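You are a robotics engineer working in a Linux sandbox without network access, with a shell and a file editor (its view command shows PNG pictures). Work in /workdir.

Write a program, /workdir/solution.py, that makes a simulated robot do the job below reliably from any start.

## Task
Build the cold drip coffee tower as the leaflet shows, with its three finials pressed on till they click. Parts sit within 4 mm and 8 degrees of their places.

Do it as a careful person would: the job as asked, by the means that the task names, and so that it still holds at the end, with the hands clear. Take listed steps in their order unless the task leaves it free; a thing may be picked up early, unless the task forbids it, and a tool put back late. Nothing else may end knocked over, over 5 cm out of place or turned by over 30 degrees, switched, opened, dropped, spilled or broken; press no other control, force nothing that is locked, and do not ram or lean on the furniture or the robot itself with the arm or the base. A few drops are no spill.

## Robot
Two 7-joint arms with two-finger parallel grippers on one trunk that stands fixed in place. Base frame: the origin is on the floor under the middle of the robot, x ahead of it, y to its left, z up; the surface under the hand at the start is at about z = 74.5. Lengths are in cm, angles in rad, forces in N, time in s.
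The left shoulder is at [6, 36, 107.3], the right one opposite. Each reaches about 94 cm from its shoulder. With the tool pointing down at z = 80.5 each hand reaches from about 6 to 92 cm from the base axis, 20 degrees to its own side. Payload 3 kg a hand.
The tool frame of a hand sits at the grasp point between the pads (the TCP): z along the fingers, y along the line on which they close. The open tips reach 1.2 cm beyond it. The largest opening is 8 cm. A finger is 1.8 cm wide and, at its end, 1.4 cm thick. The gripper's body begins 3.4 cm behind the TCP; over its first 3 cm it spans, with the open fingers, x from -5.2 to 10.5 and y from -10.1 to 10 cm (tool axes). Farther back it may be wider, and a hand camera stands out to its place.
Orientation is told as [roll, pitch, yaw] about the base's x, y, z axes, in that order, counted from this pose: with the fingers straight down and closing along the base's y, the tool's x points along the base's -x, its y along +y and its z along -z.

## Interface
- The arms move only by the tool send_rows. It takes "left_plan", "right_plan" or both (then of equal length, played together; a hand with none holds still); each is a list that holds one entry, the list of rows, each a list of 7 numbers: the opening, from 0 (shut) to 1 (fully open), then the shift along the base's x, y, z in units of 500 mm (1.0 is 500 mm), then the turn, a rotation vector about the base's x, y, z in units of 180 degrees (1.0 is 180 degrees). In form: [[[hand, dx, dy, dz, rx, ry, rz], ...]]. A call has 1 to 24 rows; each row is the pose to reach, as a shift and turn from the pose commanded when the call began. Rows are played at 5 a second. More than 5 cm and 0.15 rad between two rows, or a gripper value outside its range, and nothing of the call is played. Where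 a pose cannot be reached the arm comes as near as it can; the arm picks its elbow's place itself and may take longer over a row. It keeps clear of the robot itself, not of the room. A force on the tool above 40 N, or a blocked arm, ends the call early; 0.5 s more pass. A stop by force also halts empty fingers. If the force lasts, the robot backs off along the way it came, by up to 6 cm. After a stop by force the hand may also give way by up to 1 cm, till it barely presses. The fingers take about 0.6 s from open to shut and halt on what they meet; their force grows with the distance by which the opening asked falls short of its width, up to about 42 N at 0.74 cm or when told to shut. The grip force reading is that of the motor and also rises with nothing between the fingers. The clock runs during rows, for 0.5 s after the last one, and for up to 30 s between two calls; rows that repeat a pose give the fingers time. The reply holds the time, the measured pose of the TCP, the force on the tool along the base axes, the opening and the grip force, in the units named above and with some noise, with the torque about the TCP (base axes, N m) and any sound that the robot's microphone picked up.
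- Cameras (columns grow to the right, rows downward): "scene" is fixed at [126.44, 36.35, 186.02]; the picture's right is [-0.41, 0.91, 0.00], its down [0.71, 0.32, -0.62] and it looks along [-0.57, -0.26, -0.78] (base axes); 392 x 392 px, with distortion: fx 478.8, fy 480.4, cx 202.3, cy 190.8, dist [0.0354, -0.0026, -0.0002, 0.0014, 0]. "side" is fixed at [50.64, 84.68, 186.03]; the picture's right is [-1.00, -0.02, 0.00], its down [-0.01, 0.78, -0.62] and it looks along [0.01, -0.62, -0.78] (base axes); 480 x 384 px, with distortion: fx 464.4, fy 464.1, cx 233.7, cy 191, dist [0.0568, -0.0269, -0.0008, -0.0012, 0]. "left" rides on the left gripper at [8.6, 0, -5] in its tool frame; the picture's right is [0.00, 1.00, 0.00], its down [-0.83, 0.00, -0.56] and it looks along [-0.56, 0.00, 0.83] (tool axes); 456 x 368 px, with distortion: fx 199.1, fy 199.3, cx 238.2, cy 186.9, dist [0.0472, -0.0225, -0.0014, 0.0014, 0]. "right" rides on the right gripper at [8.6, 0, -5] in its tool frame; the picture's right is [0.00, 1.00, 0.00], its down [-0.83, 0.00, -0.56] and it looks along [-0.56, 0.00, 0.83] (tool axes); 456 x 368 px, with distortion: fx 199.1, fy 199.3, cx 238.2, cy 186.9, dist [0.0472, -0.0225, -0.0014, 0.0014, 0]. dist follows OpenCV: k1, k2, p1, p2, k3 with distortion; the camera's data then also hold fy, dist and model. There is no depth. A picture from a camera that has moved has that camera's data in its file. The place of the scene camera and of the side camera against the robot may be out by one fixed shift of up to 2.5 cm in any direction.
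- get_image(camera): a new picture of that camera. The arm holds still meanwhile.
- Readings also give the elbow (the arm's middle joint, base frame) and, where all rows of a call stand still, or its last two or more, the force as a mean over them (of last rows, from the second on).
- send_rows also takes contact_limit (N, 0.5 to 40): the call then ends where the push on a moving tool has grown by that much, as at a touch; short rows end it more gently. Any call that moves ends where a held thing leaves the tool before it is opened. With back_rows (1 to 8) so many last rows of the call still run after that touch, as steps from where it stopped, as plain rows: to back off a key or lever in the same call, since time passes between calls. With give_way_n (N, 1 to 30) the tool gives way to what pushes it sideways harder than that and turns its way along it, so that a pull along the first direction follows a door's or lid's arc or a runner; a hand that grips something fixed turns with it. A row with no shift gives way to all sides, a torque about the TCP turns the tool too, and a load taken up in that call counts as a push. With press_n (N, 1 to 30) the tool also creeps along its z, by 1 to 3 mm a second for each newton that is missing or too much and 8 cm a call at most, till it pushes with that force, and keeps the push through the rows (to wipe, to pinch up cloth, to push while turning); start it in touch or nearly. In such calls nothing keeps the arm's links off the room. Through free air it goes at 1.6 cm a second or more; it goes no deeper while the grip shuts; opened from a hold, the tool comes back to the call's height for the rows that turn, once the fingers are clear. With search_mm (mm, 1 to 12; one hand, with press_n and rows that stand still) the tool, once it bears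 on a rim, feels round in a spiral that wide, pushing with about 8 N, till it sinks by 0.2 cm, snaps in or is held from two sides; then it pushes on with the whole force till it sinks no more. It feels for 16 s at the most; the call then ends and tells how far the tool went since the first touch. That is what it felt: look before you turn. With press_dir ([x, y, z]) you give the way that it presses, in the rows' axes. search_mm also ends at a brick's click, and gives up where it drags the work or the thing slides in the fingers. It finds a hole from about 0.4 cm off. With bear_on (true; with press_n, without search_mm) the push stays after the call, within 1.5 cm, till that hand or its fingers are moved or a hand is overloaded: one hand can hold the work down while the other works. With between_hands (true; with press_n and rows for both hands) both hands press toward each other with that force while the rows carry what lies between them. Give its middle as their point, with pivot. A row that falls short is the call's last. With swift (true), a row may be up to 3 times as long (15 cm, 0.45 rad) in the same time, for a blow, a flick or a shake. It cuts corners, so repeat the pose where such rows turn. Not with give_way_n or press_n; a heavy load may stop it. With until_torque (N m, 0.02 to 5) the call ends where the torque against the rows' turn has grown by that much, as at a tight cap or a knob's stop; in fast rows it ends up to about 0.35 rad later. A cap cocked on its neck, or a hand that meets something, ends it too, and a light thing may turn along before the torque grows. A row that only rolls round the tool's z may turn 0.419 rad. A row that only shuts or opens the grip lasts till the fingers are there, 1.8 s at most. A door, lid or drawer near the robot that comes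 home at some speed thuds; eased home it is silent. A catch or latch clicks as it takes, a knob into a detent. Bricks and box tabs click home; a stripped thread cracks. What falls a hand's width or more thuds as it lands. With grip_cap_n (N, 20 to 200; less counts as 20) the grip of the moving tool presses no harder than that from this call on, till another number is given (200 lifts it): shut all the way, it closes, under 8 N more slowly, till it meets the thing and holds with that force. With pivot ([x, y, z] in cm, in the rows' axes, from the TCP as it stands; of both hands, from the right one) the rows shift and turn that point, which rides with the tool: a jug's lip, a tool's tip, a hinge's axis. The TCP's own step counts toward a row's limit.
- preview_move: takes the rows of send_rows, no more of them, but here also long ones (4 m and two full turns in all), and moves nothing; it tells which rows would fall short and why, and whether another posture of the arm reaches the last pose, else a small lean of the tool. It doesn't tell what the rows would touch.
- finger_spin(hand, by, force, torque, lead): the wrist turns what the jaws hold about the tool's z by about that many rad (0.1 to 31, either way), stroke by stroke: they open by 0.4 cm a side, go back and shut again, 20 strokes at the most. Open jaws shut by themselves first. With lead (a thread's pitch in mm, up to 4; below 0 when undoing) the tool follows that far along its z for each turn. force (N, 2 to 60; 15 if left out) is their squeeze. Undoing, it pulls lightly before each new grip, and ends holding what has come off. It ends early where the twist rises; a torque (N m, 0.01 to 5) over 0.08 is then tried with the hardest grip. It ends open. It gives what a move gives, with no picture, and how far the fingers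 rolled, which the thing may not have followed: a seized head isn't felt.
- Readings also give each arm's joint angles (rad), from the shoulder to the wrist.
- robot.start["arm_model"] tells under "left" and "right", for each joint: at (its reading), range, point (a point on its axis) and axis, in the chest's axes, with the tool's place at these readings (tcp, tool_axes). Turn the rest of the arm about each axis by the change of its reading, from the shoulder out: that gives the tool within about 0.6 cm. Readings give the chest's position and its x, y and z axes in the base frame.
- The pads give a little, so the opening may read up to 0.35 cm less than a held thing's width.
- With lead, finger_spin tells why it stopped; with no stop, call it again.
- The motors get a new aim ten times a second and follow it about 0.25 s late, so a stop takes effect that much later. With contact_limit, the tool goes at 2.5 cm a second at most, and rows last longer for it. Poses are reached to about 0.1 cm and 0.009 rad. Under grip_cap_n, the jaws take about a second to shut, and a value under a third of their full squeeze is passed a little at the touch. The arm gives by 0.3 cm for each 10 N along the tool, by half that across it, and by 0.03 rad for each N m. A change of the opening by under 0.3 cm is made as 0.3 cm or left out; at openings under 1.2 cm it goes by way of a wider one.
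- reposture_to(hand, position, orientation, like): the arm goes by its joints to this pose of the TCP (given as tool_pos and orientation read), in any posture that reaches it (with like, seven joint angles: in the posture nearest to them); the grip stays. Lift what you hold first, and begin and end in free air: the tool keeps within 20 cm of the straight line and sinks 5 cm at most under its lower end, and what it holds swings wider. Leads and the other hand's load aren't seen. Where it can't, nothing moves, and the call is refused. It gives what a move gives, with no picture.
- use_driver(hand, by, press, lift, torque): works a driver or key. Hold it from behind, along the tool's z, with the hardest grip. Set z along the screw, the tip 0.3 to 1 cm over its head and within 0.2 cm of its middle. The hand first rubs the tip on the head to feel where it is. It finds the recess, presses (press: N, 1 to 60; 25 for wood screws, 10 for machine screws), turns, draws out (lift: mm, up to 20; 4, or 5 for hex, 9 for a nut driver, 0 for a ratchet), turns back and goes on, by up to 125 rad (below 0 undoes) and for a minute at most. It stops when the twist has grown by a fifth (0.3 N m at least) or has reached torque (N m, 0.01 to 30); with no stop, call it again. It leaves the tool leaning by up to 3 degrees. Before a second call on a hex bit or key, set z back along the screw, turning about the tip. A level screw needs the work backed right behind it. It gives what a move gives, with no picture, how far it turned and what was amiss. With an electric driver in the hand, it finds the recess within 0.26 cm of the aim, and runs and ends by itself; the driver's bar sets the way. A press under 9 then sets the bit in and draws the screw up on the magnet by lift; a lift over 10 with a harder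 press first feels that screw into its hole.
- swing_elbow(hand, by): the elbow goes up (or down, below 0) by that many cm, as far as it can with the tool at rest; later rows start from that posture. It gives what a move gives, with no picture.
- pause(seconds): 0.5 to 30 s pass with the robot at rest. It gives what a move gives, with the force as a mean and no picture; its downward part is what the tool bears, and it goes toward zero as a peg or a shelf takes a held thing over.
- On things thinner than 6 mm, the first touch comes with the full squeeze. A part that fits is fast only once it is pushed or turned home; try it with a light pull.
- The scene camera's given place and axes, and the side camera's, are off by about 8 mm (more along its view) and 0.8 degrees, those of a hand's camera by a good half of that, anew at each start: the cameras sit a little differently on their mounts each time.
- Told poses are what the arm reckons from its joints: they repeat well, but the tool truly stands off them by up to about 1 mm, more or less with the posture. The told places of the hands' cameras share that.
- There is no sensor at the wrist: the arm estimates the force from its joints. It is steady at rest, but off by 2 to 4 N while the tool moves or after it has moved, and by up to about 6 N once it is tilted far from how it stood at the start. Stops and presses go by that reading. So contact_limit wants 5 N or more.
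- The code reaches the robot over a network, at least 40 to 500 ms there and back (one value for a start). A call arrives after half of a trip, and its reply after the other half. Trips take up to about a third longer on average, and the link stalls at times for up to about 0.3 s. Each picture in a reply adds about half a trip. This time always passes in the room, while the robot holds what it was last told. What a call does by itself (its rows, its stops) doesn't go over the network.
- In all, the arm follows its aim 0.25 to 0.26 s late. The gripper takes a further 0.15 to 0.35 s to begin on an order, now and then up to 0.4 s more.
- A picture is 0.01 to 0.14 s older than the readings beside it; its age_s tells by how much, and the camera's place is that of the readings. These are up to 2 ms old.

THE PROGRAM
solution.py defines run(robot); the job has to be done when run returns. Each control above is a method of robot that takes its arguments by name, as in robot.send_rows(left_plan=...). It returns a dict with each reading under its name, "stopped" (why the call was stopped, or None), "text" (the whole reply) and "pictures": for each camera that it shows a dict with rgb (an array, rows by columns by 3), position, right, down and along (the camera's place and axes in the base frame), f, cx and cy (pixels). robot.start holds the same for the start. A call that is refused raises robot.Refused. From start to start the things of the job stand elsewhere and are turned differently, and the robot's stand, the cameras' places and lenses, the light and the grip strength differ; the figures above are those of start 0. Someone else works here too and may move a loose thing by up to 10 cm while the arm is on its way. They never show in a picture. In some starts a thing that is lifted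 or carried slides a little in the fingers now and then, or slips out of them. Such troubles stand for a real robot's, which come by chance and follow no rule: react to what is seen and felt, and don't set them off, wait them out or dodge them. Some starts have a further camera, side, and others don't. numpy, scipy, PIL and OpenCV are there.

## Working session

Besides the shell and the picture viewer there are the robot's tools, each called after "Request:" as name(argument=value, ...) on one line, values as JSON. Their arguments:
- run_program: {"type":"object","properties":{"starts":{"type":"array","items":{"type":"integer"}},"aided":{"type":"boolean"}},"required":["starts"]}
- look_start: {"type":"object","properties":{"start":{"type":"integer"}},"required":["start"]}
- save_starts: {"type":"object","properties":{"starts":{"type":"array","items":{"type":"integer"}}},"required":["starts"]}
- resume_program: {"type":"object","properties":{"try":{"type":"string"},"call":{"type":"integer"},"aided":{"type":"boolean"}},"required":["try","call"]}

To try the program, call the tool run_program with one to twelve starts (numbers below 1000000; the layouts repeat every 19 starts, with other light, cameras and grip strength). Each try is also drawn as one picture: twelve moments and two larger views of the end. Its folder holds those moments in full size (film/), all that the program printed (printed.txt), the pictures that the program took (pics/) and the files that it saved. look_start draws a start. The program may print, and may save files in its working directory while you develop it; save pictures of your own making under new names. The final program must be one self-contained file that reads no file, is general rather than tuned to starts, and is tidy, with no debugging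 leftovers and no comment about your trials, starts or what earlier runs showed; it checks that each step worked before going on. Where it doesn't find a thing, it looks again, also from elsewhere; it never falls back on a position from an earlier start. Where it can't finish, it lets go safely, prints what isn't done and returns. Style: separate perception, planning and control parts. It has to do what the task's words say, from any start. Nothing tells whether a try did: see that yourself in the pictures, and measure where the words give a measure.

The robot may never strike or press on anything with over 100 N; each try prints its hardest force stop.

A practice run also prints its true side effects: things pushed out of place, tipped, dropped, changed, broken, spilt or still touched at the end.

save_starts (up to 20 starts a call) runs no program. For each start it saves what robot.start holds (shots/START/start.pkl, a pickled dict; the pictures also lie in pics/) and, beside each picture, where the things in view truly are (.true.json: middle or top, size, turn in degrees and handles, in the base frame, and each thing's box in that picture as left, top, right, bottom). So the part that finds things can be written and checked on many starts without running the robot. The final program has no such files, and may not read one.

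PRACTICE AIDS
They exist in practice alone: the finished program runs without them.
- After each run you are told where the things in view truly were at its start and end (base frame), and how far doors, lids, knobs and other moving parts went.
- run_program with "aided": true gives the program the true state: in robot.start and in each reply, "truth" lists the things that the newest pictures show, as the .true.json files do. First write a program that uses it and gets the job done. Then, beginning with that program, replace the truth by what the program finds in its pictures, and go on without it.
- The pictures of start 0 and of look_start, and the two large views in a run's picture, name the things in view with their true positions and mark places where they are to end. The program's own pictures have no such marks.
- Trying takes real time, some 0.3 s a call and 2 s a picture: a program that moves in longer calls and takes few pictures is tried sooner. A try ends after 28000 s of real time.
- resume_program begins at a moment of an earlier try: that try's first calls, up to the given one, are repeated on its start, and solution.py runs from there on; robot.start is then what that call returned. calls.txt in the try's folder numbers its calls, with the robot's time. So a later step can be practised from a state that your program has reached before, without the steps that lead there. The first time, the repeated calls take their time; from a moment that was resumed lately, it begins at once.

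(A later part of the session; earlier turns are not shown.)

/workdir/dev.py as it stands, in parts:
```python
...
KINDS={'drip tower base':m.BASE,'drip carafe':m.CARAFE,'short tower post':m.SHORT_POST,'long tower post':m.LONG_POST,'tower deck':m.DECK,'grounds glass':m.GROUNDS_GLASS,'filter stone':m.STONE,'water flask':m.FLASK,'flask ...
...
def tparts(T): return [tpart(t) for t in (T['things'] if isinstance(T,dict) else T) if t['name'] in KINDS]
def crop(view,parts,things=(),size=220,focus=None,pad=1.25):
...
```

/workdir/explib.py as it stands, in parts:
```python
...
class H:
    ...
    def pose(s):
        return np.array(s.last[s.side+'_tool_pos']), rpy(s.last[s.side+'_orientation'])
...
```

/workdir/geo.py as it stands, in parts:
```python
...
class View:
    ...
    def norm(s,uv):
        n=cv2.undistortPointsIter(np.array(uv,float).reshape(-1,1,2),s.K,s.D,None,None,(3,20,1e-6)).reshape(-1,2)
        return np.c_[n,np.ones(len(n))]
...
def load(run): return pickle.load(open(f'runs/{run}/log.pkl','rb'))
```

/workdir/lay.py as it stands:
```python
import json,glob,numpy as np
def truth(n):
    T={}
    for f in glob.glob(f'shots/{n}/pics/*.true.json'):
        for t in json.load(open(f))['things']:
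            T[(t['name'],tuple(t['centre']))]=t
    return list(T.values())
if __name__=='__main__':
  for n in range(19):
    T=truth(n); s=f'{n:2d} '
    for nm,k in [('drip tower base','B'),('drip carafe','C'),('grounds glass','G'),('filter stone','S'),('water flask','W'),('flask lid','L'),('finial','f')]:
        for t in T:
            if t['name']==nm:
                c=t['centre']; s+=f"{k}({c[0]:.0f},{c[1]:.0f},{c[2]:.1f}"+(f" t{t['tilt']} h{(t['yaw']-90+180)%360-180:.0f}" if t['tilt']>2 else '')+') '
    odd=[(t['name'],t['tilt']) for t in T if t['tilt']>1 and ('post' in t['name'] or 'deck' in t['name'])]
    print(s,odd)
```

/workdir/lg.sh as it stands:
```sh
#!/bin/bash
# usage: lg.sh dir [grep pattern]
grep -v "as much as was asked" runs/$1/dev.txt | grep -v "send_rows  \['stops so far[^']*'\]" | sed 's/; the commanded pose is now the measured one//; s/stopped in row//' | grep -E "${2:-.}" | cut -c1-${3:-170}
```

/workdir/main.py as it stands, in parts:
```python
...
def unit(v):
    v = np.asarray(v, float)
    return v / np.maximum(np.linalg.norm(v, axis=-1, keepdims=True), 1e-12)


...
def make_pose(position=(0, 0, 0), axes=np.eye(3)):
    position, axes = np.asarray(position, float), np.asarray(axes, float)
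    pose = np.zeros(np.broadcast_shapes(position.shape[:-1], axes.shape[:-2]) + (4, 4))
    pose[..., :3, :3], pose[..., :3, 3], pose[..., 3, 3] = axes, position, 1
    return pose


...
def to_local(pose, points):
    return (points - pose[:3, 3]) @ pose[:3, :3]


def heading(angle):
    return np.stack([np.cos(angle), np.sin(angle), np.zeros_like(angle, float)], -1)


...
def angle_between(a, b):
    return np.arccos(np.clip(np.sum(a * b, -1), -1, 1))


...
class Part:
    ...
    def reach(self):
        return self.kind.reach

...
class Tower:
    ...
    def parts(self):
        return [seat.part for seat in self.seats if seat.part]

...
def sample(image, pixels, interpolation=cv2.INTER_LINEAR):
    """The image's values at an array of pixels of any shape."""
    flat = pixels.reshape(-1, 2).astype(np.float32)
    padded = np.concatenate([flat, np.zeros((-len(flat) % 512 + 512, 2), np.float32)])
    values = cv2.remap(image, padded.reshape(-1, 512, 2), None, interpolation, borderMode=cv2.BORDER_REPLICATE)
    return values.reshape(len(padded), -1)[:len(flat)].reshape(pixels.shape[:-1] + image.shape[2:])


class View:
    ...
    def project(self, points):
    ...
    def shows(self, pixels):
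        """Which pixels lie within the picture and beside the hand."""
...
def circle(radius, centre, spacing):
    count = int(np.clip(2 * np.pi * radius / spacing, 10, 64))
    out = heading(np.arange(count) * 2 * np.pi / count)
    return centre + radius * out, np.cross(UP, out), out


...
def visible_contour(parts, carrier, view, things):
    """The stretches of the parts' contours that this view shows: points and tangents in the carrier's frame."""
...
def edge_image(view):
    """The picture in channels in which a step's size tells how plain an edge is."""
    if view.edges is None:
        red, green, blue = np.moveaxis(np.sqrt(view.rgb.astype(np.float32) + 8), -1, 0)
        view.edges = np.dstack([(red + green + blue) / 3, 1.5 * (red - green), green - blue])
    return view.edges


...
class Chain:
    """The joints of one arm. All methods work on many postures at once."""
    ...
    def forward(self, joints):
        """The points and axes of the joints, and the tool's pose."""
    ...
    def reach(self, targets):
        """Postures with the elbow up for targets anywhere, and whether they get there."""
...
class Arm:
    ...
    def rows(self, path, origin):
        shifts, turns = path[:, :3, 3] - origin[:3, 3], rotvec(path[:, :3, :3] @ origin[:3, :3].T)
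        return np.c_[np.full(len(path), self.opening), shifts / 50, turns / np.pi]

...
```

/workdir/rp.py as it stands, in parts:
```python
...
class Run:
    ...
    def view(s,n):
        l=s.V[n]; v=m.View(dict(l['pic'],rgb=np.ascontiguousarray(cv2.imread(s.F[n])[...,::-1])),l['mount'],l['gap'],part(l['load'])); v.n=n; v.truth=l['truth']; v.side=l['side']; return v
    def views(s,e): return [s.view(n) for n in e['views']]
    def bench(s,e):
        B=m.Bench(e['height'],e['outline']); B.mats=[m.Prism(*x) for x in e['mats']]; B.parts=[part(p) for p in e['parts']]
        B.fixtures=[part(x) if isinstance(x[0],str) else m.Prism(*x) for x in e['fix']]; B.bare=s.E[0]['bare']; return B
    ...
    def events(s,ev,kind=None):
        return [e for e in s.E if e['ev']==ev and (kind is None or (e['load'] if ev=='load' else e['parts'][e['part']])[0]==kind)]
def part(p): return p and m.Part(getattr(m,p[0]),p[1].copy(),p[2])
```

```bash
cd /workdir && ./lg.sh 010_start4 . 175 | head -120
```

```text
84s c60 p18 survey 74.4967165008997 [('deck', 0.81), ('deck', 0.8), ('base', 0.65), ('long ', 0.71), ('short', 0.71), ('short', 0.67), ('long ', 0.6), ('short', 0.58), ('long 
108s c69 p21 inspect base 3 [62.54  9.89 76.35] err[-0.06 -0.11  0.05] t0.0/0 s0.60 dyaw-0.4 moved 6.1
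128s c80 p24 inspect carafe 3 [62.77 26.09 79.3 ] err[ 0.07  0.09 -0.  ] t0.0/0 s0.45 moved 0.3
128s c80 p24 PICK carafe left lean 0 slant 0
132s c83 p25   confirm [62.77 26.11 79.3 ] err[ 0.07  0.11 -0.  ] t0.0/0 s0.45
136s c85 p26   confirm [62.78 26.11 79.3 ] err[ 0.08  0.11 -0.  ] t0.0/0 s0.45
140s c87 p26   gap 5.94 q [-0.01  0.46  0.18  2.11 -0.14  0.59  0.27]
152s c98 p29   tower ['[62.65 10.15 76.36] err[0.05 0.15 0.06] t0.0/0 s0.60 dyaw-0.2']
152s c98 p29   load [-0.29  0.04 -0.12] [ 0.15 -1.37  0.  ] s0.31
156s c103 p31   over [62.62 10.1  81.7 ] err[0.32 0.   0.1 ] t0.0/0 s0.31 lean 1
158s c104 p31   left 0.09
165s c110 p33 SEATED carafe [62.54 10.17 80.51] err[0.14 0.07 0.01] t0.0/0 s0.00 cpu 28
172s c116 p35 inspect short post 2 [71.47 23.45 81.85] err[0.07 0.05 0.05] t0.0/0 s0.54 moved 0.1
172s c116 p35 PICK short post left lean 0 slant 0
179s c120 p36   confirm [71.47 23.45 81.85] err[0.07 0.05 0.05] t0.0/0 s0.54
183s c122 p37   confirm [71.47 23.44 81.85] err[0.07 0.04 0.05] t0.0/0 s0.54
187s c124 p37 MISHAP the short post slipped out of the left hand
188s c126 p37     send_rows  1 (left hand): the held thing left the tool; the commanded pose is now the  [] [71.52, 23.23, 89.42] [-1.6, 1.3, 1.9] 0.0
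188s c126 p37 MISHAP the left arm was held up:  1 (left hand): the held thing left the tool
192s c128 p37     send_rows  7 (left hand): the force on the tool passed its limit at 41 N (the readings ['stops so far: 1, the hardest at 41 N'] [77.63, 22.01, 88.63] [-0.3, 
192s c128 p37 MISHAP the left arm was held up:  7 (left hand): the force on the tool passed its limit at 41 N (the readings are from after the stop)
197s c134 p39 inspect short post 2 [71.31 27.91 81.85] err[0.01 0.01 0.05] t0.0/0 s0.71 moved 0.1
197s c134 p39 PICK short post left lean 0 slant 0
203s c138 p40   confirm [71.31 27.91 81.85] err[0.01 0.01 0.05] t0.0/0 s0.71
207s c140 p41   confirm [71.31 27.92 81.85] err[0.01 0.02 0.05] t0.0/0 s0.71
211s c142 p41   gap 2.0 q [-0.27  0.59  0.45  1.77 -0.33  0.85 -1.24]
224s c153 p44   tower ['[62.54 10.11 76.3 ] err[-0.06  0.11  0.  ] t0.0/0 s0.60 dyaw-0.1']
224s c153 p44   load [-0.09  0.02  0.01] [-0.08  0.59 -0.  ] s0.70
228s c158 p46   over [62.6   3.92 85.2 ] err[-0.1  -0.08 -0.  ] t0.0/1 s0.70 lean 0
231s c159 p46   left 0.05
238s c165 p48 SEATED short post [62.63  3.91 83.  ] err[0.03 0.01 0.  ] t0.0/0 s0.00 cpu 37
246s c171 p50 inspect short post 2 [71.15 32.21 81.85] err[ 0.05  0.01 -0.05] t0.0/0 s0.61 moved 0.3
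246s c171 p50 PICK short post left lean 0 slant 0
250s c174 p51   confirm [71.14 32.19 81.85] err[0.04 0.09 0.05] t0.0/0 s0.61
254s c176 p52   confirm [71.14 32.19 81.85] err[0.04 0.09 0.05] t0.0/0 s0.61
258s c178 p52   gap 1.94 q [-0.22  0.55  0.31  1.8  -0.22  0.83 -0.59]
271s c189 p55   tower ['[62.61 10.15 76.37] err[0.01 0.15 0.07] t0.0/0 s0.60 dyaw-0.3']
271s c189 p55   load [-0.08  0.01 -0.03] [0.08 0.13 0.  ] s0.74
276s c194 p57   over [57.14 13.18 85.25] err[ 0.04 -0.02  0.05] t0.0/0 s0.74 lean 0
279s c195 p57   left -0.00
286s c201 p59 SEATED short post [57.14 13.17 83.07] err[0.04 0.07 0.07] t0.0/0 s0.00 cpu 41
366s c258 p77 search_table {}
377s c261 p77     reposture_to  ['stops so far: 1, the hardest at 41 N'] [32.01, -51.97, 111.99] [-1.9, 0.4, 1.1] 7.99
377s c261 p77 REPOSTURE right
385s c267 p79 inspect short post 2 [71.22 23.23 81.85] err[0.02 0.13 0.05] t0.0/0 s0.59 moved 0.1
385s c267 p79 PICK short post left lean 0 slant 0
390s c271 p80   confirm [71.22 23.23 81.85] err[0.02 0.13 0.05] t0.0/0 s0.59
395s c274 p81   confirm [71.21 23.22 81.85] err[0.01 0.12 0.05] t0.0/0 s0.59
399s c276 p81   gap 1.94 q [-0.27  0.63  0.53  1.73 -0.39  0.89 -0.64]
412s c287 p84   tower ['[62.47 10.11 76.34] err[-0.13  0.11  0.04] t0.0/0 s0.60 dyaw-0.7']
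412s c287 p84   load [-0.16  0.04 -0.  ] [-0.1  -0.69  0.  ] s0.77
416s c292 p86   over [67.78 13.32 85.27] err[-0.12  0.22  0.07] t0.0/0 s0.77 lean 1
420s c293 p86   left -0.01
426s c299 p88 SEATED short post [67.82 13.31 83.04] err[-0.08  0.01  0.04] t0.0/0 s0.00 cpu 50
434s c305 p90 inspect deck 2 [54.67 39.2  77.09] err[ 0.07  0.1  -0.01] t0.0/0 s0.65 dyaw-0.1 moved 0.1
434s c305 p90 PICK deck left lean 0 slant 0
438s c309 p91   confirm [54.66 39.19 77.12] err[0.06 0.09 0.02] t0.0/0 s0.65 dyaw-0.1
441s c311 p92   confirm [54.65 39.19 77.13] err[0.05 0.09 0.03] t0.0/0 s0.65 dyaw-0.2
445s c313 p92   gap 5.75 q [-0.58  0.42  0.4   2.33 -0.37  0.45 -0.39]
457s c324 p95   tower ['[67.95 13.39 82.98] err[ 0.05  0.09 -0.02] t0.0/0 s0.00']
457s c324 p95   load [-0.12  0.01 -0.05] [ 0.95 -0.79 -0.8 ] s0.62
462s c329 p97   over [62.6  10.18 90.42] err[0.1  0.08 0.02] t0.0/1 s0.62 dyaw-0.2 lean 1
466s c330 p97   left 0.17
472s c336 p99 SEATED deck [62.62 10.21 87.53] err[ 0.02  0.11 -0.07] t0.0/0 s0.00 dyaw-0.4 cpu 52
482s c345 p102 inspect grounds glass 3 [69.41 43.24 79.9 ] err[ 0.11  0.14 -0.2 ] t0.0/0 s0.54 moved 0.3
482s c345 p102 MISHAP the grounds glass has been moved
495s c357 p106 search_near grounds glass ['[69.35 43.25 80.21] err[0.05 0.15 0.11] t0.1/0 s0.55']
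505s c366 p109 inspect grounds glass 3 [69.4  43.24 79.9 ] err[ 0.1   0.14 -0.2 ] t0.0/0 s0.49 moved 0.3
505s c366 p109 MISHAP the grounds glass has been moved
519s c378 p113 search_near grounds glass ['[69.37 43.24 80.22] err[0.07 0.14 0.12] t0.3/0 s0.55']
529s c387 p116 inspect grounds glass 3 [69.42 43.23 79.9 ] err[ 0.12  0.13 -0.2 ] t0.0/0 s0.52 moved 0.3
529s c387 p116 MISHAP the grounds glass has been moved
542s c399 p120 search_near grounds glass ['[69.36 43.26 80.22] err[0.06 0.16 0.12] t0.2/0 s0.56']
553s c408 p123 inspect grounds glass 3 [69.38 43.24 79.9 ] err[ 0.08  0.14 -0.2 ] t0.0/0 s0.54 moved 0.3
553s c408 p123 PICK grounds glass left lean 0 slant 0
558s c412 p124   confirm [69.42 43.24 79.9 ] err[ 0.12  0.14 -0.2 ] t0.0/0 s0.54
562s c414 p125   confirm [69.4  43.25 79.9 ] err[ 0.1   0.15 -0.2 ] t0.0/0 s0.54
566s c416 p125   gap 5.59 q [-0.72  0.66  0.67  1.84 -0.54  0.83 -0.29]
579s c427 p128   tower ['[62.62 10.17 87.58] err[ 0.02  0.07 -0.02] t0.0/0 s0.00 dyaw-0.4']
579s c427 p128   load [-0.29 -0.02 -0.08] [ 0.02 -1.8  -0.  ] s0.53
582s c431 p130   over [62.61 10.18 93.11] err[ 0.21 -0.02 -0.09] t0.0/2 s0.53 lean 2
586s c432 p130   left -0.03
593s c438 p132 SEATED grounds glass [62.48 10.28 89.78] err[ 0.08  0.08 -0.02] t0.0/0 s0.00 cpu 65
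603s c447 p135 inspect filter stone 3 [50.58 25.42 79.1 ] err[ 0.08  0.12 -0.  ] t0.0/0 s0.59 moved 0.4
603s c447 p135 PICK filter stone left lean 0 slant 0
608s c451 p136   confirm [50.58 25.42 79.1 ] err[ 0.08  0.12 -0.  ] t0.0/0 s0.59
611s c453 p137   confirm [50.57 25.41 79.1 ] err[ 0.07  0.11 -0.  ] t0.0/0 s0.59
614s c455 p137   gap 1.22 q [-0.89  0.24  1.07  2.52 -0.42  0.55 -0.5 ]
628s c466 p140   tower ['[62.46 10.26 89.84] err[0.06 0.06 0.04] t0.0/0 s0.00']
628s c466 p140   load [ 0.02 -0.01 -0.12] [ 0.12  0.47 -0.  ] s0.62
632s c471 p142   over [62.45 10.26 98.5 ] err[-0.05  0.06  0.1 ] t0.0/1 s0.62 lean 0
641s c473 p142   left 0.03
647s c479 p144 SEATED filter stone [62.61 10.34 92.04] err[0.11 0.04 0.04] t0.0/0 s0.00 cpu 68
656s c482 p144     reposture_to  ['stops so far: 1, the hardest at 41 N'] [31.97, -51.96, 112.0] [-1.8, 2.2, 0.8] 7.99
656s c482 p144 REPOSTURE left
664s c488 p146 inspect long post 2 [ 72.13 -13.38  82.45] err[ 0.03 -0.08  0.05] t0.0/0 s0.56 moved 0.4
664s c488 p146 PICK long post right lean 0 slant 0
670s c492 p147   confirm [ 72.13 -13.38  82.45] err[ 0.03 -0.08  0.05] t0.0/0 s0.56
675s c495 p148   confirm [ 72.13 -13.38  82.45] err[ 0.03 -0.08  0.05] t0.0/0 s0.56
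679s c497 p148   gap 1.92 q [ 0.23  0.63  0.13  1.58 -0.09  0.94 -0.71]
692s c508 p151   tower ['[62.65  3.77 82.96] err[ 0.05 -0.13 -0.04] t0.0/0 s0.00']
692s c508 p151   load [-0.01 -0.01  0.05] [ 0.16 -0.23  0.  ] s0.64
696s c513 p153   over [62.67  3.71 96.93] err[ 0.07 -0.09 -0.07] t0.0/0 s0.64 lean 0
700s c514 p153   left 0.09
706s c520 p155 SEATED long post [62.72  3.76 94.87] err[ 0.02 -0.04 -0.13] t0.0/0 s0.00 cpu 73
715s c526 p157 inspect long post 2 [ 72.16 -17.9   82.45] err[-0.04 -0.1   0.05] t0.0/0 s0.65 moved 0.1
715s c526 p157 PICK long post right lean 0 slant 0
718s c529 p158   confirm [ 72.16 -17.9   82.45] err[-0.04 -0.1   0.05] t0.0/0 s0.65
722s c531 p159   confirm [ 72.16 -17.9   82.45] err[-0.04 -0.1   0.05] t0.0/0 s0.65
726s c533 p159   gap 1.92 q [ 0.15  0.59  0.14  1.64 -0.1   0.91 -1.25]
740s c544 p162   tower ['[57.07 12.94 82.91] err[-0.03 -0.16 -0.19] t0.0/0 s0.00']
740s c544 p162   load [-0.11  0.03  0.07] [ 0.12 -0.18  0.01] s0.74
744s c549 p164   over [57.05 12.98 96.92] err[-0.05 -0.02 -0.08] t0.0/1 s0.74 lean 0
748s c550 p164   left 0.06
754s c556 p166 SEATED long post [57.06 12.97 94.81] err[ 0.06 -0.03 -0.19] t0.0/0 s0.00 cpu 77
763s c562 p168 inspect long post 2 [ 72.29 -22.39  82.45] err[-0.01 -0.09  0.05] t0.0/0 s0.68 moved 0.0
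763s c562 p168 PICK long post right lean 0 slant 0
766s c565 p169   confirm [ 72.28 -22.39  82.45] err[-0.02 -0.09  0.05] t0.0/0 s0.68
772s c568 p170   confirm [ 72.27 -22.39  82.45] err[-0.03 -0.09  0.05] t0.0/0 s0.68
775s c570 p170   gap 1.86 q [ 0.08  0.57  0.14  1.69 -0.1   0.9  -1.03]
```

```bash
cd /workdir && cat > u1.py <<'E'
from rp import *
import sys
def overlay(v,parts,things=(),sc=2,col=(255,0,255)):
    im=cv2.resize(np.ascontiguousarray(v.rgb[...,::-1]),None,fx=sc,fy=sc,interpolation=cv2.INTER_CUBIC)
    for q in parts:
        pts,_=m.visible_contour([q],np.eye(4),v,[t for t in things if t is not q])
        for u in (v.project(pts)+.5)*sc-.5 if len(pts) else []:
            cv2.circle(im,(int(u[0]*16),int(u[1]*16)),14,col,-1,cv2.LINE_AA,4)
    return im
if __name__=='__main__':
    R=Run('010_start4'); ims=[]
    for k in ['CARAFE','GROUNDS_GLASS','FLASK','LID','SHORT_POST','STONE']:
        e=R.events('load',k)[0]; v=R.views(e)[0]; l=part(e['load'])
        im=overlay(v,[m.Part(l.kind,v.tool@l.pose)])
        ims.append(im[130:690,236:716])
    cv2.imwrite('v/a.png',np.vstack([np.hstack(ims[:3]),np.hstack(ims[3:])]))
E
python u1.py
```

```text
(no output)
```

View /workdir/v/a.png

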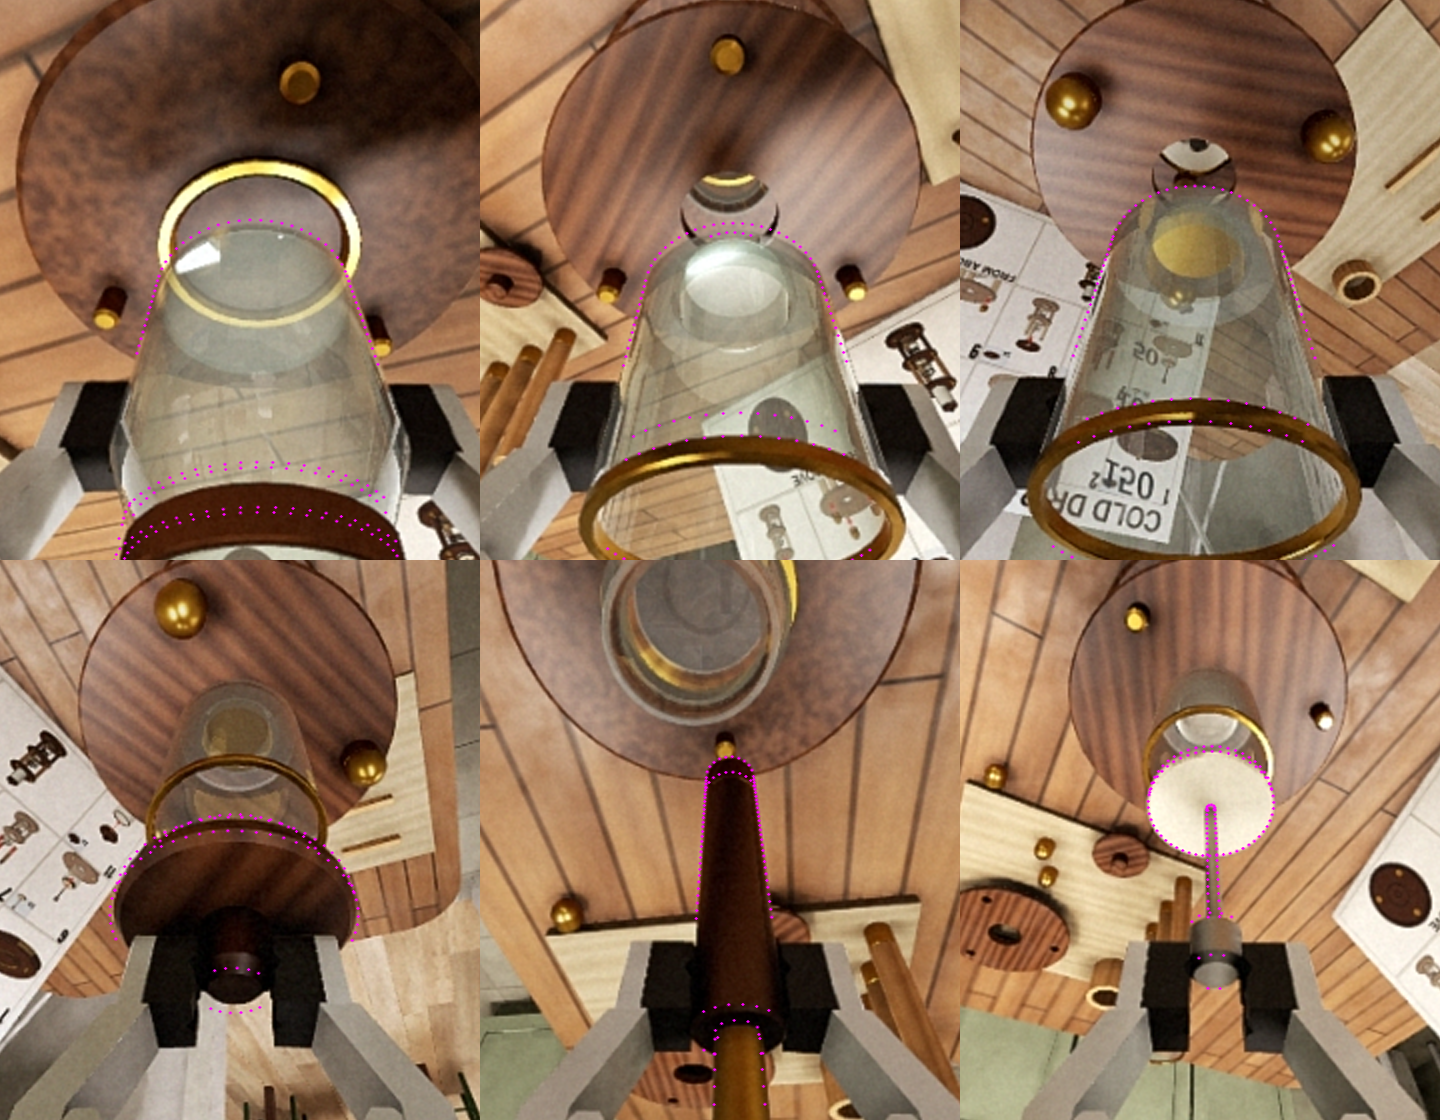

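View /workdir/start0/pics/000_scene.png

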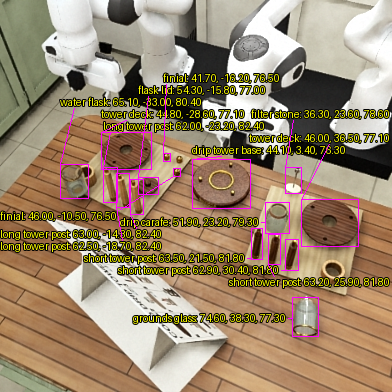

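```bash
cd /workdir && cat > u2.py <<'E'
from rp import *
import sys
# accumulate circle evidence in (r,z) for a kind
def cases(kind,runs):
    for R in runs:
        for e in R.events('confirm',kind)[1::2]:
            B=R.bench(e); p=B.parts[e['part']]
            yield p,R.views(e),B
def acc(kind,runs,rs,zs):
    A=np.zeros((len(zs),len(rs))); W=A.copy()+1e-6; S=A.copy(); SW=W.copy()
    th=np.arange(90)*2*np.pi/90; out=m.heading(th)
    for p,V,B in cases(kind,runs):
        print(kind,p.pose[:3,3],p.axis,[ (t['centre'],t.get('size')) for t in V[0].truth if KINDS.get(t['name']) is p.kind][:1])
        for v in V:
            E=m.edge_image(v); gx=cv2.Sobel(E,cv2.CV_32F,1,0,ksize=1); gy=cv2.Sobel(E,cv2.CV_32F,0,1,ksize=1)
            G=np.dstack([gx,gy])
            def ev(P,T):
                px=v.project(P); t=m.unit(v.project(P+0.01*T)-px); g=m.sample(np.ascontiguousarray(G[...,:3]),px,cv2.INTER_CUBIC),m.sample(np.ascontiguousarray(G[...,3:]),px,cv2.INTER_CUBIC)
                s=np.linalg.norm(g[0]*t[...,1:]-g[1]*t[...,:1],axis=-1); a=np.linalg.norm(g[0]*t[...,:1]+g[1]*t[...,1:],axis=-1)
                s=np.maximum(s-a,0); return s/(s+1.0),v.shows(px)
            P=(rs[None,:,None,None]*out+zs[:,None,None,None]*m.UP)@p.pose[:3,:3].T+p.pose[:3,3]
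            s,w=ev(P,np.cross(m.UP,out)@p.pose[:3,:3].T); A+=(s*w).sum(-1); W+=w.sum(-1)
            eye=m.to_local(p.pose,v.eye); d=np.hypot(*eye[:2]); b=np.arctan2(eye[1],eye[0])
            if d>rs.max()*1.3:
                o=m.heading(b+np.array([-1,1])*np.arccos(rs/d)[:,None])
                P=(rs[None,:,None,None]*o+zs[:,None,None,None]*m.UP)@p.pose[:3,:3].T+p.pose[:3,3]
                s,w=ev(P,p.axis); S+=(s*w).sum(-1); SW+=w.sum(-1)
    return A/W,S/SW
if __name__=='__main__':
    runs=[Run(d) for d in sys.argv[2:]]; ims=[]
    for kind in sys.argv[1].split(','):
        K=getattr(m,kind); st=0.025; rs=np.arange(0.1,K.radius+.6,st); zs=np.arange(-.5,K.height+.6,st)
        A,S=acc(kind,runs,rs,zs); sc=1000/len(zs) if K.height>5 else 500/len(zs)
        for X in (A,S):
            im=cv2.resize(cv2.applyColorMap(np.clip(X/X.max()*255,0,255).astype('u1'),cv2.COLORMAP_INFERNO)[::-1].copy(),None,fx=sc,fy=sc)
            f=lambda r,z:(int((r-rs[0]+st/2)/st*sc),int((zs[-1]-z+st/2)/st*sc))
            for z in np.arange(0,zs[-1]): cv2.line(im,f(.1,z),f(.3,z),(255,255,255)); cv2.putText(im,str(int(z)),f(.3,z),0,.4,(255,255,255))
            for r in np.arange(1,rs[-1]): cv2.line(im,f(r,zs[0]),f(r,zs[0]+.2),(255,255,255))
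            cv2.polylines(im,[np.array([f(*c) for c in K.solids[0].corners])],False,(0,255,0),1)
            ims.append(cv2.copyMakeBorder(im,0,1010-im.shape[0],0,4,0))
        from scipy import ndimage
        pk=np.argwhere((A==ndimage.maximum_filter(A,7))&(A>.55*A.max())); pk=sorted(pk,key=lambda i:-A[tuple(i)])[:14]
        print([(round(rs[j],2),round(zs[i],2),round(A[i,j],2)) for i,j in pk])
    cv2.imwrite('v/a.png',np.hstack(ims))
E
OMP_NUM_THREADS=1 python u2.py CARAFE,GROUNDS_GLASS 010_start4 010_start12 | sed 's/np.float64//g'
```

```text
CARAFE [62.77 26.11 75.5 ] [-0.  0.  1.] [([62.7, 26.0, 79.3], [6.0, 6.0, 7.6])]
CARAFE [50.69 16.4  75.49] [-0.  0.  1.] [([50.7, 16.3, 79.3], [6.0, 6.0, 7.6])]
[((2.12), (7.15), (0.57)), ((2.17), (6.38), (0.49)), ((2.35), (7.58), (0.48)), ((2.42), (6.83), (0.48)), ((2.37), (6.53), (0.47)), ((1.9), (6.65), (0.44)), ((2.12), (7.65), (0.39)), ((1.92), (6.93), (0.38)), ((2.05), (6.83), (0.38)), ((3.02), (0.2), (0.33))]
GROUNDS_GLASS [69.42 43.24 75.5 ] [-0.  0.  1.] [([69.3, 43.1, 80.1], [5.6, 5.6, 8.8])]
GROUNDS_GLASS [60.44 36.57 75.49] [ 0. -0.  1.] [([60.4, 36.7, 79.9], [5.6, 5.6, 8.8])]
[((2.55), (8.85), (0.7)), ((2.82), (8.83), (0.66)), ((2.6), (9.08), (0.62)), ((2.7), (8.73), (0.61)), ((2.77), (2.8), (0.42)), ((2.82), (2.98), (0.41)), ((1.65), (1.55), (0.39))]
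```

View /workdir/v/a.png

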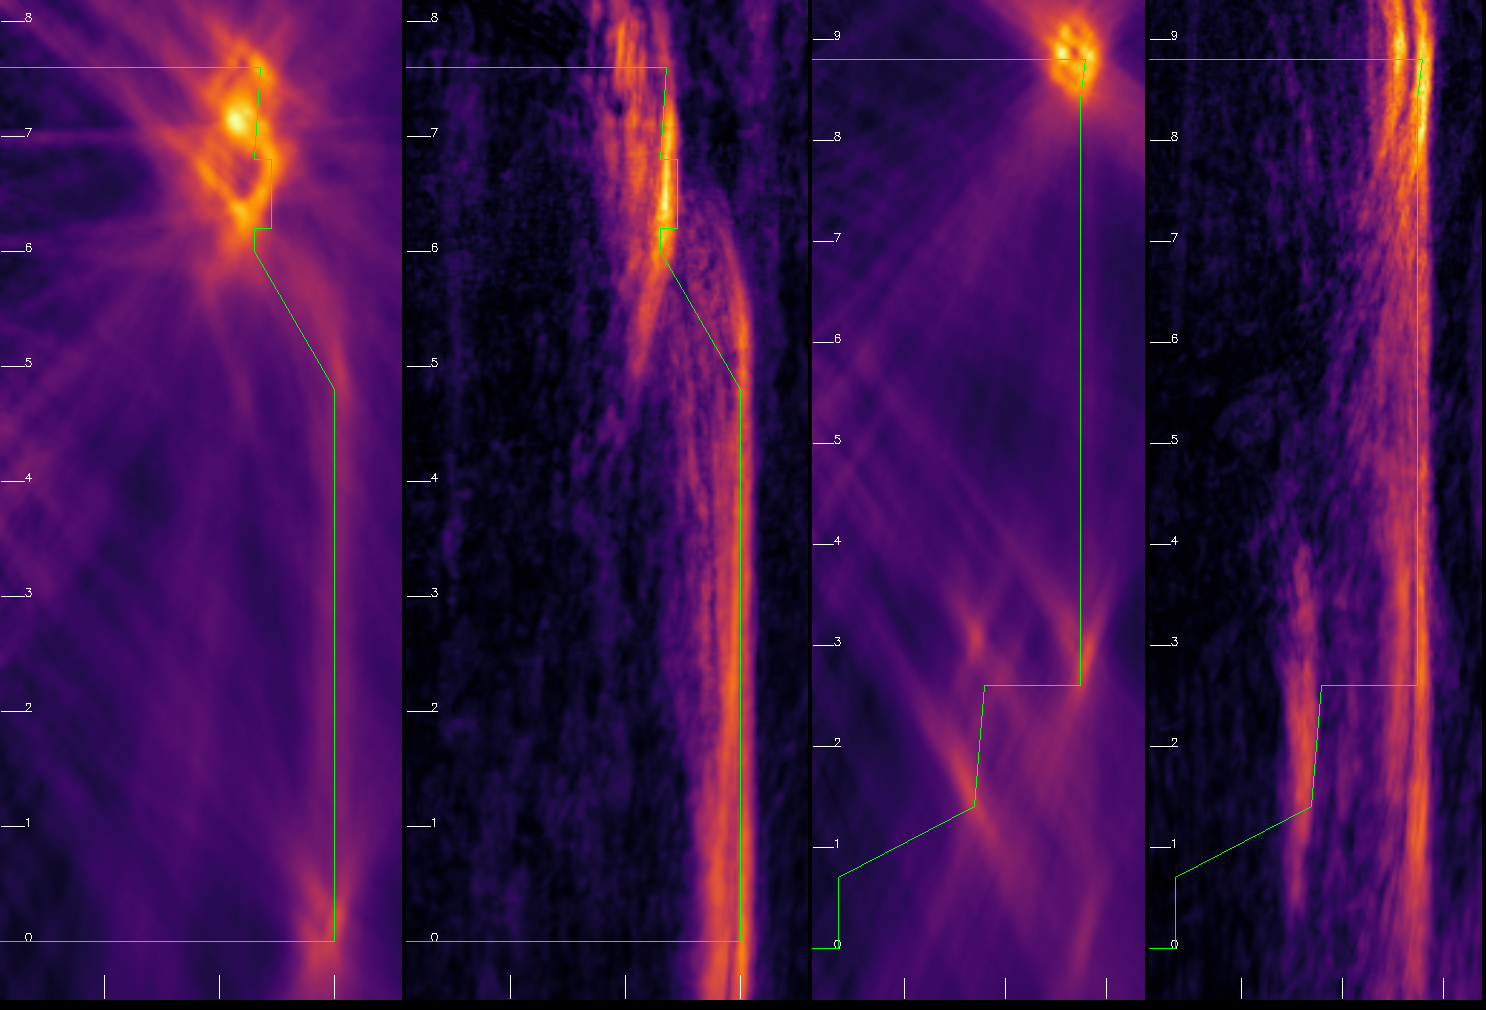

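```bash
cd /workdir && python lay.py | cut -c1-220 | head -24; cat > u3.py <<'E'
from rp import *
S=pickle.load(open('shots/12/start.pkl','rb'))
chest=m.make_pose(S['chest position'],np.transpose(S['chest axes']))
C={s:m.Chain(S['arm_model'][s],chest) for s in('left','right')}
c=C['right']; print(c.limits, c.points, c.axes, c.tool[:3,3], c.zero)
R=Run('010_start12')
for l in R.V[18::7]:
    c=C[l['side']]; q=l['joints'][None]; P,A,T=c.forward(q); q2,ok=c.reach(T); P2,_,_=c.forward(q2)
    print(l['n'],l['side'][0],T[0,:3,3].round(0),'lean%3.0f'%np.degrees(np.arccos(-T[0,2,2])),q[0],q2[0][[0,2,4,6]],P[0,3].round(0),(P2[0,3]-P[0,3]).round(0))
E
python u3.py; ./lg.sh 010_start12 "forearm|lean.*arm|blocked|touch" 330 | head
```

```text
 0 B(44,3,76.3) C(52,23,79.3) G(75,38,77.3 t90 h14) S(36,24,78.6 t19 h-62) W(65,-33,80.4) L(54,-16,77.0) f(46,-10,76.5) f(42,-16,76.5)  []
 1 B(55,4,76.3) C(62,19,79.0 t20 h89) G(70,56,77.3 t90 h97) S(47,18,78.7 t26 h129) W(74,-35,80.4) L(59,-16,77.0) f(46,-12,76.5) f(45,-20,76.5)  []
 2 B(59,0,76.3) C(65,18,79.3) G(83,31,77.3 t90 h140) S(49,23,79.1) W(76,-43,80.4) L(66,-20,77.0) f(58,-22,76.5) f(60,-14,75.5)  []
 3 B(59,-1,76.3) C(61,14,79.0 t17 h-21) G(75,42,77.7 t47 h8) S(47,23,79.1) W(82,-38,77.5 t90 h2) L(60,-20,77.0) f(53,-14,75.5 t88 h102) f(48,-23,76.5)  []
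 4 B(58,6,76.3) C(63,26,79.3) G(69,43,80.1) S(51,25,79.1) W(78,-30,80.4) L(64,-12,77.0) f(58,-19,76.5) f(56,-15,76.5)  []
 5 B(51,10,76.3) C(49,31,79.3) G(77,44,77.3 t90 h-56) S(68,54,78.6 t17 h-29) W(59,-35,80.4) L(56,-11,77.0) f(43,-8,76.5) f(57,-4,75.5 t88 h74)  []
 6 B(57,12,76.3) C(58,30,79.3) G(70,60,77.3 t90 h-107) S(48,30,79.1) W(82,-20,77.5 t90 h9) L(60,-10,77.0) f(52,-8,76.5) f(53,-12,76.5)  []
 7 B(46,11,76.3) C(42,27,79.3) G(57,59,77.3 t90 h-102) S(35,33,79.1) W(63,-32,80.4) L(50,-7,77.0) f(44,-10,76.5) f(36,-14,76.5)  []
 8 B(38,3,76.3) C(42,24,79.3) G(59,38,77.7 t47 h-95) S(32,24,79.1) W(55,-28,80.4) L(45,-16,77.0) f(28,-18,76.5) f(29,-11,76.5)  []
 9 B(39,1,76.3) C(43,21,79.3) G(61,28,77.3 t90 h-69) S(28,22,78.6 t21 h82) W(48,-25,78.8 t77 h-76) L(46,-18,77.0) f(27,-19,75.5) f(40,-17,76.5)  []
10 B(46,-1,76.3) C(50,17,79.3) G(60,33,79.9) S(38,18,79.1) W(72,-42,77.5 t90 h-17) L(50,-20,77.0) f(48,-13,75.5 t88 h-71) f(39,-21,76.5)  []
11 B(54,6,76.3) C(60,24,79.3) G(68,47,79.9) S(47,27,79.1) W(71,-41,80.4) L(61,-15,77.0) f(39,-16,75.5 t88 h4) f(54,-15,76.5)  []
12 B(42,-4,76.3) C(51,16,79.3) G(60,37,79.9) S(40,17,79.1) W(60,-49,80.4) L(50,-26,77.0) f(31,-24,75.5 t88 h11) f(40,-28,76.5)  []
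13 B(61,9,76.3) C(67,25,79.3) G(85,46,77.3 t90 h-170) S(56,27,79.1) W(75,-34,80.4) L(64,-10,77.0) f(57,-8,76.5) f(54,-12,76.5)  []
14 B(44,3,76.3) C(50,27,79.3) G(61,43,80.1) S(41,24,79.1) W(71,-28,77.5 t90 h17) L(50,-16,77.0) f(54,-9,75.5) f(42,-18,76.5)  []
15 B(53,9,76.3) C(56,30,79.3) G(61,55,77.7 t48 h64) S(40,30,79.1) W(63,-35,80.4) L(54,-10,77.0) f(58,-3,75.5 t88 h-100) f(44,-14,76.5)  []
16 B(57,11,76.3) C(63,31,79.3) G(77,47,77.8 t46 h-108) S(47,29,79.1) W(70,-34,80.4) L(66,-11,77.0) f(57,-8,76.5) f(55,-12,76.5)  []
17 B(58,4,76.3) C(64,23,79.3) G(82,49,77.3 t90 h29) S(52,24,79.1) W(77,-37,80.4) L(64,-16,77.0) f(58,-18,76.5) f(53,-11,76.5)  []
18 B(50,16,76.3) C(51,32,79.3) G(64,48,79.9) S(42,30,78.6 t19 h4) W(76,-29,77.5 t90 h156) L(57,-6,77.0) f(46,5,75.5 t88 h91) f(44,-5,76.5)  []
[[-2.8  -1.67 -2.8   0.16 -2.8  -0.52 -3.59]
 [ 2.8   1.67  2.8   2.98  2.8   3.06  2.02]] [[  6.01 -36.   107.32]
 [  6.01 -36.   107.32]
 [-10.67 -36.36 134.16]
 [ -3.67 -36.11 138.51]
 [ 32.93 -35.05 124.28]
 [ 32.93 -35.05 124.28]
 [ 41.72 -34.8  113.58]] [[ 0.    0.    1.  ]
 [-0.02  1.    0.  ]
 [-0.53 -0.01  0.85]
 [-0.03  1.   -0.01]
 [ 0.83  0.02 -0.55]
 [-0.03  1.    0.  ]
 [-0.    0.   -1.  ]] [ 41.71 -34.8  103.58] [ 0.02 -0.56  0.01  2.71  0.01  0.99  0.03]
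18 r [42.  7. 88.] lean  0 [ 0.16  0.43  0.71  2.17 -0.45  0.68  1.19] [ 0.59  0.28 -0.16  0.99] [ 24. -28. 133.] [-4.  4.  1.]
25 r [56.  6. 91.] lean  0 [ 0.02  0.66  0.79  1.77 -0.56  0.95  0.53] [ 0.52  0.2  -0.13  0.26] [ 30. -30. 129.] [-5.  6.  2.]
32 r [42. -5. 83.] lean 15 [-0.66  0.86  1.18  2.37 -0.9   0.7  -1.11] [ 0.43  0.24  0.42 -2.03] [ 31. -46. 126.] [-11.  19.  10.]
39 r [57. 13. 85.] lean  0 [ 0.13  1.    0.87  1.47 -0.82  1.07 -0.64] [ 0.61  0.2  -0.18 -0.95] [ 34. -26. 120.] [-7.  7.  5.]
46 r [36. -3. 88.] lean  0 [-0.43  0.19  1.21  2.57 -0.36  0.54 -0.59] [ 0.54  0.28 -0.04 -0.81] [ 17. -33. 138.] [-4.  4.  1.]
53 l [ 50. -12.  89.] lean  0 [ 0.63  0.54  0.22  1.81 -0.16  0.81 -1.24] [ 0.61  0.24 -0.18 -1.23] [ 24.  21. 130.] [ 0.  0. -0.]
60 l [57. 22. 91.] lean  0 [ 0.27  0.18 -0.01  2.29  0.01  0.67 -0.79] [ 0.23  0.03 -0.   -0.78] [ 19.  32. 137.] [ 0.  0. -0.]
67 l [37. -2. 93.] lean  1 [ 0.61  0.04  0.28  2.45  0.    0.64 -0.08] [ 0.57  0.31 -0.   -0.08] [ 12.  29. 139.] [ 0.  0. -0.]
74 r [ 44.  -1. 102.] lean  0 [ 0.55 -0.04  0.19  2.26  0.01  0.92 -0.35] [ 0.49  0.24  0.01 -0.35] [ 11. -31. 139.] [-0.  0. -0.]
81 l [67. 40. 87.] lean  0 [ 0.24  0.5  -0.33  1.96  0.23  0.72 -1.01] [ 0.03 -0.11  0.08 -0.91] [ 28.  33. 131.] [-0.  3.  0.]
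88 l [42. -5. 96.] lean  1 [ 0.8   0.13  0.04  2.23 -0.01  0.78  0.06] [ 0.55  0.29 -0.06  0.09] [ 14.  27. 138.] [ 1.  1. -0.]
95 l [40. 17. 86.] lean  0 [ 0.59 -0.02 -0.08  2.75 -0.01  0.4  -0.79] [ 0.37  0.14  0.01 -0.8 ] [ 13.  32. 139.] [-0. -0. -0.]
102 l [42. -5. 99.] lean  1 [ 0.72  0.07  0.13  2.19 -0.    0.86 -0.41] [ 0.55  0.29 -0.02 -0.4 ] [ 13.  28. 138.] [ 0.  0. -0.]
109 r [30.  2. 94.] lean  0 [ 0.85 -0.1   0.16  2.55  0.03  0.69 -0.11] [ 0.65  0.36  0.06 -0.14] [  8. -31. 140.] [-1.  0. -0.]
116 r [ 61. -21.  88.] lean  0 [ 0.52  0.36 -0.26  2.13  0.14  0.66 -1.4 ] [ 0.24  0.03 -0.02 -1.29] [ 23. -29. 134.] [ 1. -3.  0.]
123 r [ 42. -11. 102.] lean  1 [ 0.72 -0.25 -0.1   2.49 -0.05  0.9  -0.96] [ 0.43  0.18  0.04 -1.02] [  7. -36. 140.] [-1.  2. -0.]
130 r [ 47.  -1. 104.] lean  0 [0.66 0.02 0.04 2.14 0.   0.99 0.04] [ 0.47  0.23 -0.    0.05] [ 13. -30. 139.] [ 0. -0. -0.]
137 r [33. 26. 92.] lean  0 [ 1.01  0.56  0.16  1.69 -0.11  0.9   0.71] [ 0.84  0.37 -0.25  0.79] [ 17. -15. 130.] [ 2. -1. -0.]
144 r [ 46.  -7. 103.] lean  2 [ 0.6  -0.1   0.04  2.29 -0.03  0.95 -0.43] [ 0.43  0.2  -0.01 -0.45] [ 10. -33. 140.] [-0.  0. -0.]
151 l [ 29. -24.  79.] lean 15 [ 1.35  0.69 -0.12  1.84 -0.32  0.61 -1.38] [ 0.96  0.3  -0.72 -1.14] [ 13.  10. 126.] [ 7.  2. -1.]
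158 l [ 51.  -0. 104.] lean 75 [ 0.46  0.89 -0.07  1.03  0.81  2.33 -2.42] [ 0.34  0.14  0.7  -2.36] [ 33.  23. 121.] [1. 2. 0.]
165 r [ 40. -28.  78.] lean 15 [ 0.34  0.25 -0.12  2.69  0.35  0.46  0.15] [0.18 0.02 0.26 0.21] [ 21. -32. 136.] [ 0. -1.  0.]
172 r [ 52. -12. 107.] lean 16 [0.39 0.05 0.04 1.99 0.14 1.34 0.53] [0.33 0.1  0.14 0.53] [ 15. -32. 138.] [ 0. -0. -0.]
179 r [ 37.  -2. 106.] lean 15 [ 0.79 -0.1   0.02  2.17  0.09  1.32  0.3 ] [0.53 0.27 0.11 0.28] [  9. -32. 140.] [-1.  1. -0.]
186 r [ 37.  -2. 107.] lean  0 [ 0.74 -0.26  0.09  2.37  0.03  1.04  0.35] [0.54 0.28 0.09 0.3 ] [  5. -36. 140.] [-1.  1. -0.]
193 r [ 66. -52.  93.] lean  0 [ 0.21  0.42 -0.5   1.92  0.26  0.86 -0.94] [-0.07 -0.19  0.09 -0.83] [ 26. -36. 133.] [-1. -3.  0.]
200 r [ 61. -62.  85.] lean  0 [ 0.25  0.64 -0.73  1.96  0.62  0.76  0.67] [-0.21 -0.24  0.2   0.93] [ 30. -35. 129.] [-3. -7.  2.]
207 r [ 62. -49.  84.] lean  0 [ 0.17  0.47 -0.38  2.13  0.3   0.58 -0.41] [-0.05 -0.16  0.12 -0.29] [ 27. -35. 132.] [-1. -3.  0.]
214 r [ 42.  -5. 112.] lean 45 [ 0.3  -0.51  0.47  2.6  -0.68  0.51  1.32] [ 0.41  0.37 -0.77  1.37] [ -4. -35. 138.] [ 1. -1.  0.]
221 r [ 49. -25.  82.] lean  0 [ 0.66  0.26 -0.38  2.56  0.27  0.36 -1.  ] [ 0.22  0.01 -0.02 -0.8 ] [ 20. -29. 136.] [ 1. -4.  0.]
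228 r [ 43.  -5. 114.] lean  3 [ 0.87 -0.21 -0.15  2.11 -0.05  1.3  -0.34] [ 0.46  0.23  0.03 -0.4 ] [  8. -36. 140.] [-2.  2. -0.]
207s c151 p45     send_rows  ['the right tool went since the first touch: [-0.06, -0.06, -0.03]'] [42.37, -10.7, 86.63] [1.8, 0.3, 5.7] 1.9
895s c795 p220     send_rows  ['the right forearm leant on something, up to 5 N'] [55.18, -22.18, 82.22] [0.4, 1.8, 0.7] 7.94
```

```bash
cd /workdir && cat > u4.py <<'E'
from rp import *
import sys
runs=[Run(d) for d in sys.argv[2:]]; rows=[]
for kind in sys.argv[1].split(','):
    K=getattr(m,kind); C=[]
    for R in runs:
        for l in R.V:
            eye=np.array(l['pic']['position'])
            for p in tparts(l['truth']):
                if p.kind is K:
                    d=np.linalg.norm(eye-p.centre); a=np.degrees(m.angle_between(m.unit(eye-p.centre),p.axis))
                    loc=(p.centre-eye)@np.array([l['pic']['right'],l['pic']['down'],l['pic']['along']]).T
                    if loc[2]>0 and abs(loc[0]/loc[2])<.8 and -.7<loc[1]/loc[2]<.5 and not (l['load'] and l['load'][0]==kind): C.append((np.sin(np.radians(a))**3/d,R,l['n'],p,a,d))
    C.sort(key=lambda c:-c[0]); row=[]
    for c in C[:8:2]:
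        v=c[1].view(c[2]); im=crop(v,[],size=360,focus=c[3],pad=1.15); cv2.putText(im,f'{c[2]} a{c[4]:.0f} d{c[5]:.0f}',(3,14),0,.5,(255,255,255)); row.append(im)
    rows.append(np.hstack(row))
cv2.imwrite('v/a.png',np.vstack(rows))
E
python u4.py CARAFE,GROUNDS_GLASS,FLASK,LID 010_start4 010_start12
```

```text
(no output)
```

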